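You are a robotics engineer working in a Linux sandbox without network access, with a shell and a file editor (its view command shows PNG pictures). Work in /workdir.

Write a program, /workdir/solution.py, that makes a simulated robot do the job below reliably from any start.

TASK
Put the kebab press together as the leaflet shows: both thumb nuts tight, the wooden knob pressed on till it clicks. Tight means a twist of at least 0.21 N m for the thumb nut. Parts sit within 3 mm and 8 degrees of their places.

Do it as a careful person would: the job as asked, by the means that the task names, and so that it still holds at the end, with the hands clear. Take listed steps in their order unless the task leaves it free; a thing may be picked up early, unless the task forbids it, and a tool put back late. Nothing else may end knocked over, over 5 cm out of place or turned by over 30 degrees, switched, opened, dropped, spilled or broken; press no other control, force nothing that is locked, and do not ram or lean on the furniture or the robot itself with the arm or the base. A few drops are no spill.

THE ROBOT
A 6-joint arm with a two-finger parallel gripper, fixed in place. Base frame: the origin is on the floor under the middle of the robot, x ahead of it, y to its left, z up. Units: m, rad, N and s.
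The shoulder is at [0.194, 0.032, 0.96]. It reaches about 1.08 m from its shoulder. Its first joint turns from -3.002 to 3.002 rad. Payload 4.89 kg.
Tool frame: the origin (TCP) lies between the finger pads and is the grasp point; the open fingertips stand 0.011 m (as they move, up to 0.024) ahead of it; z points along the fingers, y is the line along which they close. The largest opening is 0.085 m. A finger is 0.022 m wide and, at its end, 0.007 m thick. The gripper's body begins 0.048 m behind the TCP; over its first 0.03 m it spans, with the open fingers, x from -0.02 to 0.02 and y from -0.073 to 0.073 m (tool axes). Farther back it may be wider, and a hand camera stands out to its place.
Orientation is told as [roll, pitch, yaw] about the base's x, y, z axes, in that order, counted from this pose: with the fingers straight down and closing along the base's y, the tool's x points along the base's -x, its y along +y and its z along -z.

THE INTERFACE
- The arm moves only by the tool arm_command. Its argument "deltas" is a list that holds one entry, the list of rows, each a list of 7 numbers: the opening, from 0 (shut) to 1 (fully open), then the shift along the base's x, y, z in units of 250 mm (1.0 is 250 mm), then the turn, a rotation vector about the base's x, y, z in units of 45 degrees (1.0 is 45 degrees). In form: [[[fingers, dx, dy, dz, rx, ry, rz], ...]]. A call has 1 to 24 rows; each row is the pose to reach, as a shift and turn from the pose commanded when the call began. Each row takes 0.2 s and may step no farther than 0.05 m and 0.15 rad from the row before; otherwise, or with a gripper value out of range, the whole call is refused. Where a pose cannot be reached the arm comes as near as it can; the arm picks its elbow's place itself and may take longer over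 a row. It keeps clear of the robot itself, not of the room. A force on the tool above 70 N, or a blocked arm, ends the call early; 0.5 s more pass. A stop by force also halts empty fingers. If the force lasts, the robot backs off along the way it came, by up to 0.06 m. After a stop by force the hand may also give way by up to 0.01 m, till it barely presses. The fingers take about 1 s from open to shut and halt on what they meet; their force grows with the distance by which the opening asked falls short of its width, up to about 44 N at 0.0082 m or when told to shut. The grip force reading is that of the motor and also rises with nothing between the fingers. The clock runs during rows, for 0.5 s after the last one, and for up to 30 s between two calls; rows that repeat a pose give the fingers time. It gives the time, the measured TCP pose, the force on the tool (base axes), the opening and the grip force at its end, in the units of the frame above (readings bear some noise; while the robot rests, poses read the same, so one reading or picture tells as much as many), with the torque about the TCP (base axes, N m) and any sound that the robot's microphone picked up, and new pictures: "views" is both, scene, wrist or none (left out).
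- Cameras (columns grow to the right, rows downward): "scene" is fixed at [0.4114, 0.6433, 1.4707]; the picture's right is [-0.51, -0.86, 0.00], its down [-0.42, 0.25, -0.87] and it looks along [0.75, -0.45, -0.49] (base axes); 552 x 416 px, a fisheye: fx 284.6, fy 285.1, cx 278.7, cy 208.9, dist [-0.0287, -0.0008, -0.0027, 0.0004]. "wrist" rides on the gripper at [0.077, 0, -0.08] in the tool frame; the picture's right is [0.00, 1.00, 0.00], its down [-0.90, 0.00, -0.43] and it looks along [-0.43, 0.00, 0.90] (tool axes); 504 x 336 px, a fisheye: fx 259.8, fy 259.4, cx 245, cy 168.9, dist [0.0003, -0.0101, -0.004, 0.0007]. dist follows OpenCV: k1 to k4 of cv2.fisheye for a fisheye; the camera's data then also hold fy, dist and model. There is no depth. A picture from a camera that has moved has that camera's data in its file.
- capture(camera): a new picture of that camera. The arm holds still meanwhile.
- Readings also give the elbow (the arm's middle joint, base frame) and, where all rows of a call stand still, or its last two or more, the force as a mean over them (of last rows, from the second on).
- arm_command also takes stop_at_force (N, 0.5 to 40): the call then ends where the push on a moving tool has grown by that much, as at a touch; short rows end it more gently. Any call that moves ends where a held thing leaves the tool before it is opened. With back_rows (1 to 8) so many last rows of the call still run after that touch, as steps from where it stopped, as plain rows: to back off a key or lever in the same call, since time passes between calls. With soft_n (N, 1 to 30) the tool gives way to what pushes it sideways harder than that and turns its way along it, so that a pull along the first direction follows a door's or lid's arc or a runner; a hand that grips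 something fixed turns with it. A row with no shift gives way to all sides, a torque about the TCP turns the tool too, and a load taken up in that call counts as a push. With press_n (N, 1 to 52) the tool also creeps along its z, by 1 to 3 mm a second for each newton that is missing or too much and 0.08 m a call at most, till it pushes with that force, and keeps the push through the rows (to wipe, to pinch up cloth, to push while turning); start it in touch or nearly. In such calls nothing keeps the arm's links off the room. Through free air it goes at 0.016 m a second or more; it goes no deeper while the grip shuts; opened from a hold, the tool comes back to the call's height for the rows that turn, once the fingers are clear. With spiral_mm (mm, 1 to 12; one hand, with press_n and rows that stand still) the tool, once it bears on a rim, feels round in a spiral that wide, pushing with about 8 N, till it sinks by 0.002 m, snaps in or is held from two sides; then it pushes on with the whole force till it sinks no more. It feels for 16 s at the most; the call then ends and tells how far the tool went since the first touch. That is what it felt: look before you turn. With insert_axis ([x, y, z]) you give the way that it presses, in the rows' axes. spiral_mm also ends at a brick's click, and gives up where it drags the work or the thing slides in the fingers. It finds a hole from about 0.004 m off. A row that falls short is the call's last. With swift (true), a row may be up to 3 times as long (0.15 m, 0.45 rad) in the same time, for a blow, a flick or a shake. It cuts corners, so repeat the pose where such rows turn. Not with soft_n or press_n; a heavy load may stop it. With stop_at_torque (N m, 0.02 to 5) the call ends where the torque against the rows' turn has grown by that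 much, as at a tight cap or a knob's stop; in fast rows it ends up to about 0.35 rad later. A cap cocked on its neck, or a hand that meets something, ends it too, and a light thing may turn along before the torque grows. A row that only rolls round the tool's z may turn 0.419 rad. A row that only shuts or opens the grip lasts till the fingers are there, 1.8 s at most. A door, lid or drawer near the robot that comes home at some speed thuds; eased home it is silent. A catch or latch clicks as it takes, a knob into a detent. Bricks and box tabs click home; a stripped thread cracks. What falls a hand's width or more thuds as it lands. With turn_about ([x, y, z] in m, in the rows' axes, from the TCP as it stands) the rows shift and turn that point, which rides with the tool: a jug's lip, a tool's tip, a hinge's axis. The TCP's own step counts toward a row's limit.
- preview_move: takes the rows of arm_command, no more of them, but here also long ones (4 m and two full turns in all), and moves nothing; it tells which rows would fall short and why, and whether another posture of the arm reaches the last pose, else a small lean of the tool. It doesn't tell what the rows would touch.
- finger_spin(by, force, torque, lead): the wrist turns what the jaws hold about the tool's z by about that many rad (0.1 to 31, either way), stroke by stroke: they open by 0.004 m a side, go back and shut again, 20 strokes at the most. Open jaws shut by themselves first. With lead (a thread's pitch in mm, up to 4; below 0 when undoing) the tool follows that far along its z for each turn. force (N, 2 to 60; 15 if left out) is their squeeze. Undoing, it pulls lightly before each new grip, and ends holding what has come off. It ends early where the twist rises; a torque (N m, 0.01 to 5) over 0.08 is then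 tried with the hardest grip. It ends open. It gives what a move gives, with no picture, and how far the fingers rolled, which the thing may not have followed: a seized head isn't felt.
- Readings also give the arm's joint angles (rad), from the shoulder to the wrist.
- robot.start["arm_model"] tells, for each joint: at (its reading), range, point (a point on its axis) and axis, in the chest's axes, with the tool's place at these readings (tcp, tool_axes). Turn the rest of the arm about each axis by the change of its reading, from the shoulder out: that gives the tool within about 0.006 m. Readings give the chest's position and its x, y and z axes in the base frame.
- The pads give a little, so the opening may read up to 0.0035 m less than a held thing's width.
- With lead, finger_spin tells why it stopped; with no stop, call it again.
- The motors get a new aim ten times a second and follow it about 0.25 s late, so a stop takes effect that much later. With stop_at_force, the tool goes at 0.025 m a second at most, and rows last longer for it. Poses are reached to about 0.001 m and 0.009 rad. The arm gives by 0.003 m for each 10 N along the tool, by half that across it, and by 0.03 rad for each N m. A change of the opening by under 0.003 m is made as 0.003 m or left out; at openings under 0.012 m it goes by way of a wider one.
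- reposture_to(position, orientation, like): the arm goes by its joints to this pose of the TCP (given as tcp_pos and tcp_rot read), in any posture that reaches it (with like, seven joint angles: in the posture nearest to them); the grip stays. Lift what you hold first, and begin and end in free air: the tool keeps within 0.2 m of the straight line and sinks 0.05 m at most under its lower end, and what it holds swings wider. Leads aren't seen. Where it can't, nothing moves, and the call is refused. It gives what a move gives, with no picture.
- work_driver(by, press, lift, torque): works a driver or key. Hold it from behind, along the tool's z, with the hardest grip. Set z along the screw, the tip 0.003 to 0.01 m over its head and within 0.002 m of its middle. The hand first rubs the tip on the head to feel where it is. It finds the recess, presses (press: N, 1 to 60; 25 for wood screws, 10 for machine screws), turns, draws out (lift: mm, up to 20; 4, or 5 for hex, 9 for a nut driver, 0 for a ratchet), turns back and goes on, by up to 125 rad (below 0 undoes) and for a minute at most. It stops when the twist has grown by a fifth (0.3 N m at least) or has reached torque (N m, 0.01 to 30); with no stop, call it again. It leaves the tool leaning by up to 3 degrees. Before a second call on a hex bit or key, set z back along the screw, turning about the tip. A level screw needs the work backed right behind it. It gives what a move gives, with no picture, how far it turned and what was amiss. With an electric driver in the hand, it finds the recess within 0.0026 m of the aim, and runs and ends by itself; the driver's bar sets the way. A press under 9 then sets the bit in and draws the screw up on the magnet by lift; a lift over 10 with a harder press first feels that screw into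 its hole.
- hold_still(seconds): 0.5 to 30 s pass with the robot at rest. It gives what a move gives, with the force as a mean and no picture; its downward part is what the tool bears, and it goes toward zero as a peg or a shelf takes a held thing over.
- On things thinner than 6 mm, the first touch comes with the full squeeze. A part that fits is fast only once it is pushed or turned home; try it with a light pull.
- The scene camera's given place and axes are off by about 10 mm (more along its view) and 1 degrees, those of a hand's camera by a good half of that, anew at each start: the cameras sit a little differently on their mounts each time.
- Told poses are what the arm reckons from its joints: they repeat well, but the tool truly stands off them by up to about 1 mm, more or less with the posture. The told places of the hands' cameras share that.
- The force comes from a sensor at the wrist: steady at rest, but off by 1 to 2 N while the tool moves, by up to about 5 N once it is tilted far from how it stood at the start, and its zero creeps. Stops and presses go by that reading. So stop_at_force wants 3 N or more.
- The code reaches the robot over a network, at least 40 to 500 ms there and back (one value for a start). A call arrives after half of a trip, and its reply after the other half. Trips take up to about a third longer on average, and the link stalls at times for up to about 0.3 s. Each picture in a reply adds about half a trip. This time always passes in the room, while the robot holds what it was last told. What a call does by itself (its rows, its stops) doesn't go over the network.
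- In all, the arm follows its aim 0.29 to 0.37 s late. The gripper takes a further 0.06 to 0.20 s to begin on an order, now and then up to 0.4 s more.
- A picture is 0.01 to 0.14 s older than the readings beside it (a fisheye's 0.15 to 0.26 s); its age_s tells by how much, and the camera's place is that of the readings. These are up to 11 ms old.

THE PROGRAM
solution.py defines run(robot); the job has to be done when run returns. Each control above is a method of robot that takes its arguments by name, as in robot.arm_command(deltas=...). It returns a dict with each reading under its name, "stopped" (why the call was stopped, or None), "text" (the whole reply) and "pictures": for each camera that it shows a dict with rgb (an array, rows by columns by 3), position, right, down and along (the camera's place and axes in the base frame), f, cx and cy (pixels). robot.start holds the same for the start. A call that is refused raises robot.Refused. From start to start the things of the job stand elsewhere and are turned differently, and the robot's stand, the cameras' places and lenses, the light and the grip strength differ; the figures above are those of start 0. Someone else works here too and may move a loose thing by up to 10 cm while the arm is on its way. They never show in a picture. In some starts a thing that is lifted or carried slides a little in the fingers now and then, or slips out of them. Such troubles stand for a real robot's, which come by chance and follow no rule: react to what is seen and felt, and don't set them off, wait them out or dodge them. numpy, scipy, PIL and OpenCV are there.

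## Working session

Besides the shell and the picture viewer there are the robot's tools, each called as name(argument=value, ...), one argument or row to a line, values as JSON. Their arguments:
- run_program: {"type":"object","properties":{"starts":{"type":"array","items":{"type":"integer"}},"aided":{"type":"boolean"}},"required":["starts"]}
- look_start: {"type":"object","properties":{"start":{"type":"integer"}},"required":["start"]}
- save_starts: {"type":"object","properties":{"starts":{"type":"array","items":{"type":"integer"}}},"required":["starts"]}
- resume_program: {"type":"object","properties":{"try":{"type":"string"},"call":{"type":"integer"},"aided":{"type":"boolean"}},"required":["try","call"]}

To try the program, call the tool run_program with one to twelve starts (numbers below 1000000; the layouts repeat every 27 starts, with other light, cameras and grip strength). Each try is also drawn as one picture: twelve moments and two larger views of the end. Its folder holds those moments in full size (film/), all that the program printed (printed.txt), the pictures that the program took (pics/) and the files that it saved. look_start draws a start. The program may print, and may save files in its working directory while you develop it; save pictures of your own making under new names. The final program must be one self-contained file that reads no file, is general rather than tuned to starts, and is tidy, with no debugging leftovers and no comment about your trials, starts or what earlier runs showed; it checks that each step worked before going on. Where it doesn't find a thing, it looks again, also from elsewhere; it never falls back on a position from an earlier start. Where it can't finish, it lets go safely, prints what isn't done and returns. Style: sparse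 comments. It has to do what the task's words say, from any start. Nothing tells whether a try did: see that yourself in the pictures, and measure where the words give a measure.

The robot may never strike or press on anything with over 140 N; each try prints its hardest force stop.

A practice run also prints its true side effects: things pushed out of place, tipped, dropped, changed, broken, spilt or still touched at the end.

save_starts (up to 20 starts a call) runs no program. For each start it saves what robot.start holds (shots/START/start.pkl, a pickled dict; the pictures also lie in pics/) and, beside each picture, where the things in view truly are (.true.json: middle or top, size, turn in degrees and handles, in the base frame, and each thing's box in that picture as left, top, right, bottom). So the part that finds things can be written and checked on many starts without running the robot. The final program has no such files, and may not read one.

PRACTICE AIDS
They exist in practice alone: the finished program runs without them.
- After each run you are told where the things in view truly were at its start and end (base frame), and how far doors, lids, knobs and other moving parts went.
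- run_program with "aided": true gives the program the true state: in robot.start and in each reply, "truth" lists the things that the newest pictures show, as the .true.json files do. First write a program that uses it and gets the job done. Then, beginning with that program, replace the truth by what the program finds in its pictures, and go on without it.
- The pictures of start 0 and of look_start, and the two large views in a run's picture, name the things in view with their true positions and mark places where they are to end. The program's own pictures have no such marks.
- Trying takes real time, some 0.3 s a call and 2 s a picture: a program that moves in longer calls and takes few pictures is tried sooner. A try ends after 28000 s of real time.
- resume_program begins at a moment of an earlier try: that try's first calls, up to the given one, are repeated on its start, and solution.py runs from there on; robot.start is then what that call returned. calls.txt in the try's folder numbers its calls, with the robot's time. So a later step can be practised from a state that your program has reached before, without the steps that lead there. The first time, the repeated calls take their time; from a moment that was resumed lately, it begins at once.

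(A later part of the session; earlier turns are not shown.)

```bash
cd /workdir && ls && ls src dev runs && cat src/a_head.py src/b_kin.py
```

```text
dev
pics
runs
shots
solution.py
src
start0
tmp
dev:
base.py
cal0.json
cal0.py
hand.py
k.py
m2.py
meas.py
side.py
truth.py

runs:
002_start1
004_start0
005_start0
006_start0
007_start0
008_start0
009_start0
010_start0
011_start0

src:
a_head.py
b_kin.py
"""Assembles the kebab press: dish, spacers, yoke, nozzle, barrel, piston, crossbar, nuts, collar, knob.

Parts are found and measured by fitting their edges in the wrist camera's pictures. Every grasp and
path is checked against a model of the whole arm, and every step is checked before the next begins.
"""
import cv2
import numpy as np
from scipy import ndimage
from scipy.spatial.transform import Rotation

X, Y, Z = np.eye(3)
norm = np.linalg.norm


class Trouble(Exception):
    """A step did not go as planned."""


# ---------------------------------------------------------------- poses

def dot(a, b):
    return np.sum(a * b, -1)


def unit(v):
    return v / np.maximum(norm(v, axis=-1, keepdims=True), 1e-12)


def pose(R=np.eye(3), p=np.zeros(3)):
    R, p = np.asarray(R), np.asarray(p)
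    T = np.zeros(np.broadcast_shapes(R.shape[:-2], p.shape[:-1]) + (4, 4))
    T[..., :3, :3], T[..., :3, 3], T[..., 3, 3] = R, p, 1
    return T


def shift(p):
    return pose(p=p)


def turn(axis, angle=1.0):
    vector = np.asarray(angle)[..., None] * axis
    return pose(Rotation.from_rotvec(vector.reshape(-1, 3)).as_matrix().reshape(vector.shape + (3,)))


def undo(T):
    return np.linalg.inv(T)


def carry(T, points):
    """Points (rows) of a frame T, or of many frames, in the outer frame."""
    return points @ np.swapaxes(T[..., :3, :3], -1, -2) + T[..., None, :3, 3]


def rotation_between(A, B):
    return Rotation.from_matrix(B[:3, :3] @ A[:3, :3].T).as_rotvec()


def heading(v):
    return np.arctan2(v[1], v[0])


def line(A, B, step=0.01, swing=0.1):
    """Poses on the straight way from A (left out) to B."""
    d, w = B[:3, 3] - A[:3, 3], rotation_between(A, B)
    count = max(1, int(np.ceil(max(norm(d) / step, norm(w) / swing))))
    k = np.arange(1, count + 1) / count
    return pose(turn(w, k)[:, :3, :3] @ A[:3, :3], A[:3, 3] + k[:, None] * d)


DOWN = turn(Y, np.pi)
# ---------------------------------------------------------------- kinematics

BASE = np.array([0.06, 0.0, 0.96])
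UPPER, FORE, SIDE, WRIST, TOOL = 0.425, 0.392, 0.134, 0.1, 0.2418
Q_LOW = np.array([-2.9, -1.5, 0.14, -1.05, 0.4, -3.0])
Q_HIGH = np.array([2.9, 1.85, 2.75, 4.65, 2.75, 3.0])


def arm_frames(q):
    """Elbow, end of forearm, wrist point, sideways axis and tool pose for joint rows q."""
    q1, q2, q3, q4, q5, q6 = (q[..., i, None] for i in range(6))
    ahead = np.cos(q1) * X + np.sin(q1) * Y
    left = np.cross(Z, ahead)

    def lean(angle):
        return np.sin(angle) * ahead + np.cos(angle) * Z

    elbow = BASE + UPPER * lean(q2)
    fore = elbow + FORE * lean(q2 + q3)
    link = lean(np.pi / 2 + q2 + q3 - q4)
    wrist = fore + SIDE * left + WRIST * link
    z = np.sin(q5) * lean(np.pi + q2 + q3 - q4) + np.cos(q5) * left
    x = -np.cos(q6) * link - np.sin(q6) * np.cross(z, link)
    return elbow, fore, wrist, left, pose(np.stack([x, np.cross(z, x), z], -1), wrist + TOOL * z)


def forward(q):
    return arm_frames(q)[-1]


def inverse(T):
    """Joint rows for tool poses T, and which of them lie within reach and range."""
    x, z = T[..., :3, 0], T[..., :3, 2]
    w = T[..., :3, 3] - TOOL * z - BASE
    out = np.sqrt(np.maximum(w[..., 0] ** 2 + w[..., 1] ** 2 - SIDE ** 2, 1e-6))
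    q1 = np.arctan2(w[..., 1], w[..., 0]) - np.arctan2(SIDE, out)
    ahead = np.cos(q1)[..., None] * X + np.sin(q1)[..., None] * Y
    left = np.cross(Z, ahead)
    link = unit(np.cross(z, left))
    a, b = out - WRIST * dot(link, ahead), w[..., 2] - WRIST * link[..., 2]
    q3 = np.arccos(np.clip((a * a + b * b - UPPER ** 2 - FORE ** 2) / (2 * UPPER * FORE), -1, 1))
    q2 = np.arctan2(a, b) - np.arctan2(FORE * np.sin(q3), UPPER + FORE * np.cos(q3))
    q4 = q2 + q3 + np.arctan2(link[..., 2], dot(link, ahead))
    q5 = np.arccos(np.clip(dot(z, left), -1, 1))
    q6 = np.arctan2(-dot(x, np.cross(z, link)), -dot(x, link))
    q = np.stack([q1, q2, q3, q4, q5, q6], -1)
    return q, np.all((q > Q_LOW) & (q < Q_HIGH), -1)


def fingertip(width):
    """How far the fingertips stand ahead of the TCP at this opening."""
    return 0.024 - 0.057 * (1 - np.sqrt(1 - ((width / 2 - 0.0065) / 0.057) ** 2))


def hand_balls(width):
    """Spheres (x, y, z, radius) in the tool frame that cover the hand."""
    tip, half = fingertip(width), width / 2
    balls = []
    for s in (-1, 1):
        for x in (-0.0075, 0.0075):
            balls += [(x, s * (half + 0.0035), tip - d, 0.004) for d in (0.0035, 0.011, 0.02)]
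            balls += [(x, s * (half + 0.006), tip - 0.03, 0.006),
                      (x, s * (half + 0.017), tip - 0.05, 0.014),
                      (1.8 * x, s * (half + 0.004), tip - 0.05, 0.007),
                      (x, s * (0.6 * half + 0.031), -0.062, 0.014)]
        balls += [(0, s * (0.2 * half + 0.051), -0.083, 0.015), (0, s * 0.018, -0.068, 0.021),
                  (-0.043, s * 0.01, -0.09, 0.016), (-0.043, s * 0.01, -0.116, 0.016)]
    balls += [(0, 0, -0.068, 0.021), (0.083, 0, -0.096, 0.025), (0.055, 0, -0.116, 0.012)]
    balls += [(0, 0, z, 0.042) for z in (-0.112, -0.14, -0.17, -0.2, -0.23, -0.26)]
    return np.array(balls)


def arm_balls(q, carried):
    """Centres and radii of the spheres on the hand (carried) and on the arm's links."""
    elbow, fore, wrist, left, T = arm_frames(q)
    knee = fore + SIDE * left
    links = [(elbow + k * (fore - elbow), 0.06 if k == 0 else 0.044) for k in np.linspace(0, 1, 11)]
    links += [(fore + k * left, 0.044) for k in (-0.015, 0.03, 0.065, 0.1)]
    links += [(knee + k * (wrist - knee), 0.043) for k in (-0.15, 0.2, 0.5, 0.8)]
    centres = np.concatenate([carry(T, carried[:, :3]), np.stack([c for c, _ in links], -2)], -2)
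    return centres, np.r_[carried[:, 3], [r for _, r in links]]
```

```bash
cd /workdir && cat dev/base.py && cat dev/meas.py && cat dev/truth.py && cat tmp/mont.py && cat dev/cal0.json | head -c 2000
```

```text
import numpy as np, cv2, pickle
from scipy.spatial.transform import Rotation as Rot
R0=np.diag([-1.,1,-1])
CAMP=np.array([0.077,0,-0.08])
_a=np.radians(25.5)
CAMR=np.array([[0,1,0],[-np.cos(_a),0,-np.sin(_a)],[-np.sin(_a),0,np.cos(_a)]]).T
def ori(yaw,pitch=0,roll=0):
    return Rot.from_euler('xyz',[roll,pitch,yaw]).as_matrix()@R0
class Arm:
    def __init__(s,robot):
        s.r=robot; s.upd(robot.start); s.open=min(1,robot.start['width']/0.085)
    def upd(s,r):
        s.last=r
        s.p=np.array(r['tcp_pos']); s.R=Rot.from_euler('xyz',r['tcp_rot']).as_matrix()@R0
        return r
    def rows(s,p,R,step=0.04,still=2,rstep=0.14):
        d=np.array(p)-s.p; w=Rot.from_matrix(R@s.R.T).as_rotvec()
        n=max(1,int(np.ceil(max(np.linalg.norm(d)/step,np.linalg.norm(w)/rstep))))
        return d,w,n
    def go(s,p,R=None,step=0.04,still=2,rstep=0.14,**kw):
        R=s.R if R is None else R
        while True:
            d,w,n=s.rows(p,R,step,still,rstep)
            m=min(n,24-still)
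            rows=[[s.open,*(d*k/n/0.25),*(w*k/n/(np.pi/4))] for k in range(1,m+1)]
            if m==n: rows+=[rows[-1]]*still
            k2={k:v for k,v in kw.items() if m==n or k!='views'}
            r=s.upd(s.r.arm_command(deltas=[[[float(x) for x in q] for q in rows]],**k2))
            if m==n or r['stopped']: return r
    def jump(s,p,R):
        e=Rot.from_matrix(R@R0.T).as_euler('xyz')
        return s.upd(s.r.reposture_to(position=[float(x) for x in p],orientation=[float(x) for x in e]))
    def grip(s,w,n=3,**kw):
        s.open=float(np.clip(w/0.085,0,1))
        return s.upd(s.r.arm_command(deltas=[[[s.open,0,0,0,0,0,0]]*n],**kw))
    def snap(s,tag=''):
        r=s.upd(s.r.arm_command(deltas=[[[s.open,0,0,0,0,0,0]]],views='wrist'))
        print('SNAP',tag,r['tcp_pos'],r['tcp_rot'],r['width'],r['force'])
        return r
    def look(s,t,dist,yaw,pitch,tag=''):
        R=ori(yaw,pitch)
        c=np.array(t)-dist*(R@CAMR)[:,2]
        p=c-R@CAMP
        try:
            s.jump(p,R)
        except s.r.Refused as e:
            print('refused',tag,e); return
        return s.snap(tag)
import numpy as np, cv2, json, glob
from scipy.spatial.transform import Rotation as Rot
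from scipy.optimize import least_squares
from scipy import ndimage
class V:
    def __init__(s,f):
        j=json.load(open(f.replace('.png','.json'))); s.j=j; s.f=f
        s.bgr=cv2.imread(f)
        s.lab=cv2.GaussianBlur(s.bgr.astype(np.float32),(0,0),0.6)
        s.C0=np.array(j['position']); M=np.array([j['right'],j['down'],j['along']]).T
        u,_,vt=np.linalg.svd(M); s.M0=u@vt
    def pose(s,h):
        return s.C0+s.M0@h[:3], s.M0@Rot.from_rotvec(h[3:6]).as_matrix()
    def proj(s,P,h):
        C,M=s.pose(h); q=(P-C)@M; j=s.j
        r=np.hypot(q[...,0],q[...,1])+1e-12; t=np.arctan2(r,q[...,2]); k=j['dist']
        td=t*(1+k[0]*t**2+k[1]*t**4+k[2]*t**6+k[3]*t**8)
        sc=1+(h[6] if len(h)>6 else 0)
        d=h[7:9] if len(h)>8 else (0,0)
        return np.stack([j['cx']+d[0]+sc*j['f']*td*q[...,0]/r,j['cy']+d[1]+sc*j['fy']*td*q[...,1]/r],-1)
    def warp(s,o,ex,ey,n,m,res,h):
        u,v=np.meshgrid((np.arange(n)-n/2)*res,(np.arange(m)-m/2)*res)
        uv=s.proj(np.array(o)+u[...,None]*np.array(ex)+v[...,None]*np.array(ey),h).astype(np.float32)
        return cv2.remap(s.bgr,uv[...,0],uv[...,1],cv2.INTER_CUBIC)
def circle(c,r,n=40):
    a=np.arange(n)*2*np.pi/n
    return np.array(c)+r*np.c_[np.cos(a),np.sin(a),0*a], np.c_[-np.sin(a),np.cos(a),0*a]
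def rect(c,yaw,l,w,cut=0.002,n=16):
    e=np.array([np.cos(yaw),np.sin(yaw),0]); f=np.array([-e[1],e[0],0]); P=[];T=[]
    for s in (1,-1):
        t=np.linspace(-l/2+cut,l/2-cut,n); P.append(c+t[:,None]*e+s*w/2*f); T.append(np.tile(e,(n,1)))
        t=np.linspace(-w/2+cut,w/2-cut,n//2); P.append(c+t[:,None]*f+s*l/2*e); T.append(np.tile(f,(n//2,1)))
    return np.vstack(P),np.vstack(T)
def cat(L): return np.vstack([a for a,b in L]),np.vstack([b for a,b in L])
def search(v,P,T,h,rad):
    uv=v.proj(P,h); t=v.proj(P+1e-4*T,h)-uv; t/=np.linalg.norm(t,axis=1,keepdims=True)+1e-12
    n=np.c_[-t[:,1],t[:,0]]
    s=np.arange(-rad-1,rad+1.01,0.25)
    acc=0
    for o in (-1,0,1):
        q=(uv[:,None]+s[None,:,None]*n[:,None]+o*t[:,None]).astype(np.float32)
        acc=acc+cv2.remap(v.lab,q[...,0],q[...,1],cv2.INTER_CUBIC)/3
    g=np.linalg.norm(acc[:,4:]-acc[:,:-4],axis=2); s=s[2:-2]
    gw=g*np.exp(-0.5*(s/rad)**2)
    pk=np.zeros_like(g,bool); pk[:,1:-1]=(g[:,1:-1]>=g[:,:-2])&(g[:,1:-1]>=g[:,2:])
    i=np.clip(np.argmax(gw*pk,1),1,len(s)-2); r=np.arange(len(i))
    a,b,c=g[r,i-1],g[r,i],g[r,i+1]
    off=s[i]+0.25*0.5*(a-c)/np.minimum(a-2*b+c,-1e-6)
    ok=(b>8)&pk[r,i]&(uv[:,0]>8)&(uv[:,0]<496)&(uv[:,1]>5)&(uv[:,1]<330)&~((uv[:,1]>208)&(np.abs(uv[:,0]-248)>80))
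    return uv+off[:,None]*n,n,ok
def fit(views,model,x0,names,rads=(6,4,3,2,1.5,1.5),h0=None):
    x=dict(x0)
    def H(x): return np.array([x['h%d'%i] for i in range(9)])
    for rad in rads:
        obs=[]
        for v in views:
            m=model(x,v)
            obs.append(None if m is None else search(v,*m,H(x),rad))
        def res(p):
            y=dict(x); y.update(zip(names,p)); out=[]
            for v,o in zip(views,obs):
                if o is None: continue
                P,T=model(y,v); out.append((((v.proj(P,H(y))-o[0])*o[1]).sum(1))[o[2]])
            return np.concatenate(out)
        r=least_squares(res,[x[k] for k in names],loss='cauchy',f_scale=rad/5,x_scale='jac')
        x.update(zip(names,r.x))
    print('n',len(r.fun),'median abs',np.median(np.abs(r.fun)))
    return x
import json,numpy as np
def truth(s):
    out=[];seen=set()
    for c in ['scene','wrist']:
        for t in json.load(open(f'/workdir/shots/{s%27}/pics/000_{c}.true.json'))['things']:
            k=(t['name'],tuple(t['centre']))
            if k not in seen: seen.add(k); out.append(t)
    return out
import sys,cv2,numpy as np
# usage: mont.py out scale cols files...
out=sys.argv[1]; sc=float(sys.argv[2]); cols=int(sys.argv[3]); fs=sys.argv[4:]
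ims=[]
for f in fs:
    im=cv2.imread(f); im=cv2.resize(im,None,fx=sc,fy=sc,interpolation=cv2.INTER_CUBIC if sc>1 else cv2.INTER_AREA)
    cv2.putText(im,'/'.join(f.split('/')[-3:]),(3,12),cv2.FONT_HERSHEY_SIMPLEX,0.4,(0,255,255),1)
    ims.append(im)
h=max(i.shape[0] for i in ims); w=max(i.shape[1] for i in ims)
rows=(len(ims)+cols-1)//cols
M=np.zeros((rows*h,cols*w,3),np.uint8)
for k,i in enumerate(ims): M[k//cols*h:k//cols*h+i.shape[0],k%cols*w:k%cols*w+i.shape[1]]=i
cv2.imwrite(out,M)
{"yx": 0.8233751625058485, "yy": -0.042242817867562774, "yz": 0.7782748209871857, "ya": 1.5753572848577517, "yl": 0.18019908069413226, "yw": 0.057907556175509516, "yh": 0.012345385305608548, "yc": 0.03189298406112015, "yd": 0.14404189421144256, "bx": 0.7285127700452576, "by": -0.04255357589114613, "bz": 0.780088612454427, "ba": 1.5755392486842856, "bl": 0.17942386561311285, "bw": 0.033779916274756794, "bh": 0.00759749411851887, "bc": 0.013457493456933043, "bd": 0.14391610932388932, "sx": 0.7543683981586549, "sy": -0.30228494999942157, "sz": 0.7699683933113982, "sa": 1.5744006748450334, "sl": 0.19904072494206543, "sw": 0.1227643241329864, "cx": 0.7430426624001916, "cy": -0.16934067034967465, "cz": 0.7677227458144512, "co": 0.031350051904089, "ci": 0.01437753358572438, "h0": -0.00021431737798699267, "h1": 0.0021444568724148213, "h2": -0.0028532464770728173, "h3": -0.0016008956989597375, "h4": -0.0022310037615826885, "h5": -0.00472240151284528, "h6": 0.0, "h7": 0.0, "h8": 0.0}
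```

View /workdir/start0/pics/000_scene.png

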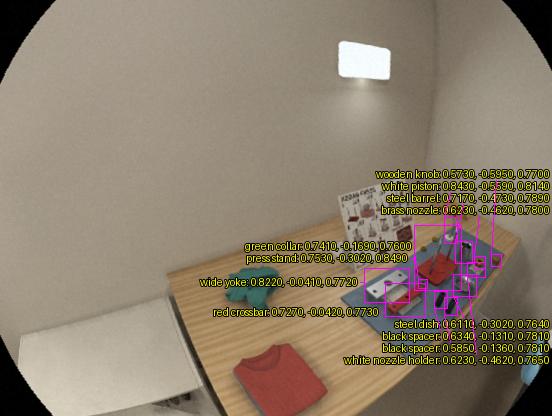

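```bash
cd /workdir && ls runs/007_start0/pics runs/008_start0/pics runs/009_start0/pics runs/010_start0/pics | grep -v json | tr '\n' ' '; ls shots/0 shots/0/pics; cat shots/0/pics/000_scene.true.json | head -c 3000; python3 tmp/mont.py tmp/m.png 0.75 4 $(ls runs/007_start0/pics/*wrist.png | head -16)
```

```text
runs/007_start0/pics: 000_scene.png 000_wrist.png 004_wrist.png 008_wrist.png 011_wrist.png 013_wrist.png 016_wrist.png 018_wrist.png 021_wrist.png 024_wrist.png 028_wrist.png 032_wrist.png 036_wrist.png 039_wrist.png 043_wrist.png 047_wrist.png 051_wrist.png 054_wrist.png 058_wrist.png 062_wrist.png 066_wrist.png 070_wrist.png 074_wrist.png 078_wrist.png 081_wrist.png 085_wrist.png 091_wrist.png 095_wrist.png 100_wrist.png 102_wrist.png 104_wrist.png 107_wrist.png 109_wrist.png  runs/008_start0/pics: 000_scene.png 000_wrist.png 022_wrist.png 026_wrist.png 028_wrist.png 037_wrist.png 040_wrist.png 042_wrist.png 045_wrist.png 054_wrist.png 058_wrist.png 060_wrist.png 069_wrist.png 073_wrist.png 076_wrist.png 078_wrist.png 087_wrist.png 091_wrist.png 093_wrist.png 101_wrist.png 105_wrist.png 107_wrist.png 110_wrist.png 118_wrist.png 122_wrist.png 124_wrist.png 132_wrist.png 134_wrist.png 137_wrist.png 139_wrist.png 147_wrist.png 150_wrist.png 153_wrist.png 161_wrist.png 163_wrist.png 165_wrist.png 167_wrist.png 175_wrist.png 179_wrist.png 181_wrist.png 189_wrist.png 191_wrist.png 193_wrist.png 195_wrist.png  runs/009_start0/pics: 196_wrist.png 201_wrist.png 204_wrist.png 206_wrist.png 212_wrist.png 214_wrist.png 217_wrist.png 219_wrist.png 223_wrist.png 227_wrist.png 229_wrist.png 233_wrist.png 235_wrist.png 238_wrist.png 240_wrist.png 244_wrist.png 248_wrist.png 250_wrist.png 254_wrist.png 256_wrist.png 259_wrist.png 262_wrist.png 265_wrist.png 268_wrist.png  runs/010_start0/pics: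 269_wrist.png 280_wrist.png 291_wrist.png 294_wrist.png 296_wrist.png 300_wrist.png 302_wrist.png 305_wrist.png 320_wrist.png 323_wrist.png 325_wrist.png 330_wrist.png 332_wrist.png 334_wrist.png 336_wrist.png 340_wrist.png 343_wrist.png 345_wrist.png 350_wrist.png 352_wrist.png 367_wrist.png 371_wrist.png 373_wrist.png shots/0:
pics
start.pkl

shots/0/pics:
000_scene.json
000_scene.png
000_scene.true.json
000_wrist.json
000_wrist.png
000_wrist.true.json
{"time_s": 0.0, "things": [{"name": "press stand", "centre": [0.753, -0.302, 0.849], "size": [0.2, 0.124, 0.194], "yaw": -90.0, "tilt": 0, "foot_top_z": [0.752, 0.946], "box": [414, 225, 461, 290]}, {"name": "steel dish", "centre": [0.611, -0.302, 0.764], "size": [0.092, 0.09, 0.023], "yaw": -90.0, "tilt": 0, "foot_top_z": [0.752, 0.775], "box": [453, 274, 476, 296]}, {"name": "black spacer", "centre": [0.634, -0.131, 0.781], "size": [0.025, 0.025, 0.058], "yaw": 136.0, "tilt": 0, "foot_top_z": [0.752, 0.81], "box": [434, 291, 447, 308]}, {"name": "black spacer", "centre": [0.585, -0.136, 0.781], "size": [0.025, 0.025, 0.058], "yaw": 95.0, "tilt": 0, "foot_top_z": [0.752, 0.81], "box": [444, 297, 457, 315]}, {"name": "wide yoke", "centre": [0.822, -0.041, 0.772], "size": [0.18, 0.058, 0.012], "yaw": -90.0, "tilt": 0, "foot_top_z": [0.766, 0.778], "box": [364, 268, 409, 302]}, {"name": "brass nozzle", "centre": [0.623, -0.462, 0.78], "size": [0.05, 0.05, 0.04], "yaw": -90.0, "tilt": 0, "foot_top_z": [0.76, 0.8], "box": [474, 256, 485, 268]}, {"name": "steel barrel", "centre": [0.717, -0.473, 0.789], "size": [0.058, 0.058, 0.075], "yaw": -156.0, "tilt": 0, "foot_top_z": [0.752, 0.827], "box": [455, 241, 472, 263]}, {"name": "white piston", "centre": [0.843, -0.559, 0.814], "size": [0.05, 0.05, 0.125], "yaw": 100.0, "tilt":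 0, "foot_top_z": [0.752, 0.877], "box": [444, 217, 457, 243]}, {"name": "red crossbar", "centre": [0.727, -0.042, 0.773], "size": [0.18, 0.034, 0.014], "yaw": -90.0, "tilt": 0, "foot_top_z": [0.766, 0.78], "box": [385, 283, 425, 316]}, {"name": "green collar", "centre": [0.741, -0.169, 0.76], "size": [0.032, 0.032, 0.016], "yaw": -160.0, "tilt": 0, "foot_top_z": [0.752, 0.768], "box": [418, 279, 427, 288]}, {"name": "thumb nut", "centre": [0.877, -0.363, 0.76], "size": [0.03, 0.03, 0.016], "yaw": 124.0, "tilt": 0, "foot_top_z": [0.752, 0.768]}, {"name": "thumb nut", "centre": [0.886, -0.479, 0.76], "size": [0.03, 0.03, 0.016], "yaw": 50.0, "tilt": 0, "foot_top_z": [0.752, 0.768]}, {"name": "wooden knob", "centre": [0.573, -0.595, 0.77], "size": [0.048, 0.048, 0.036], "yaw": 101.0, "tilt": 0, "foot_top_z": [0.752, 0.788], "box": [491, 254, 501, 266]}, {"name": "white nozzle holder", "centre": [0.623, -0.462, 0.765], "size": [0.06, 0.06, 0.026], "yaw": -90.0, "tilt": 0, "foot_top_z": [0.752, 0.778], "box": [467, 262, 485, 277]}]}
```

View /workdir/tmp/m.png

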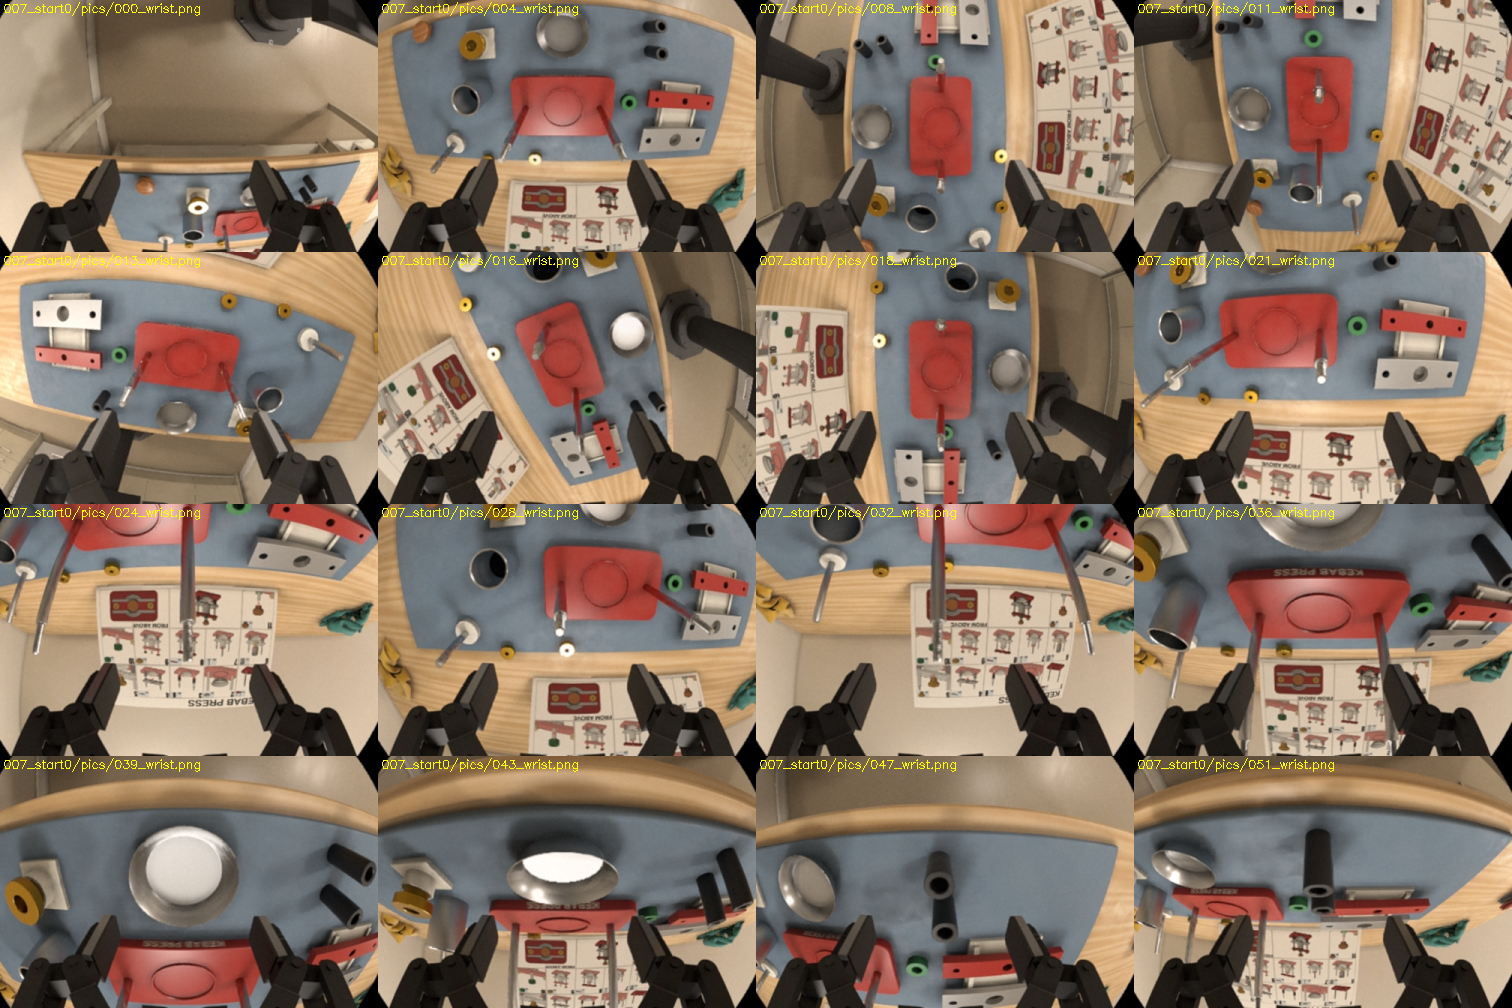

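```bash
cd /workdir && python3 tmp/mont.py tmp/m.png 0.75 4 $(ls runs/007_start0/pics/*wrist.png | tail -16); python3 tmp/mont.py tmp/m2.png 0.6 6 $(ls runs/008_start0/pics/*wrist.png | tail -43|head -42)
```

```text
(no output)
```

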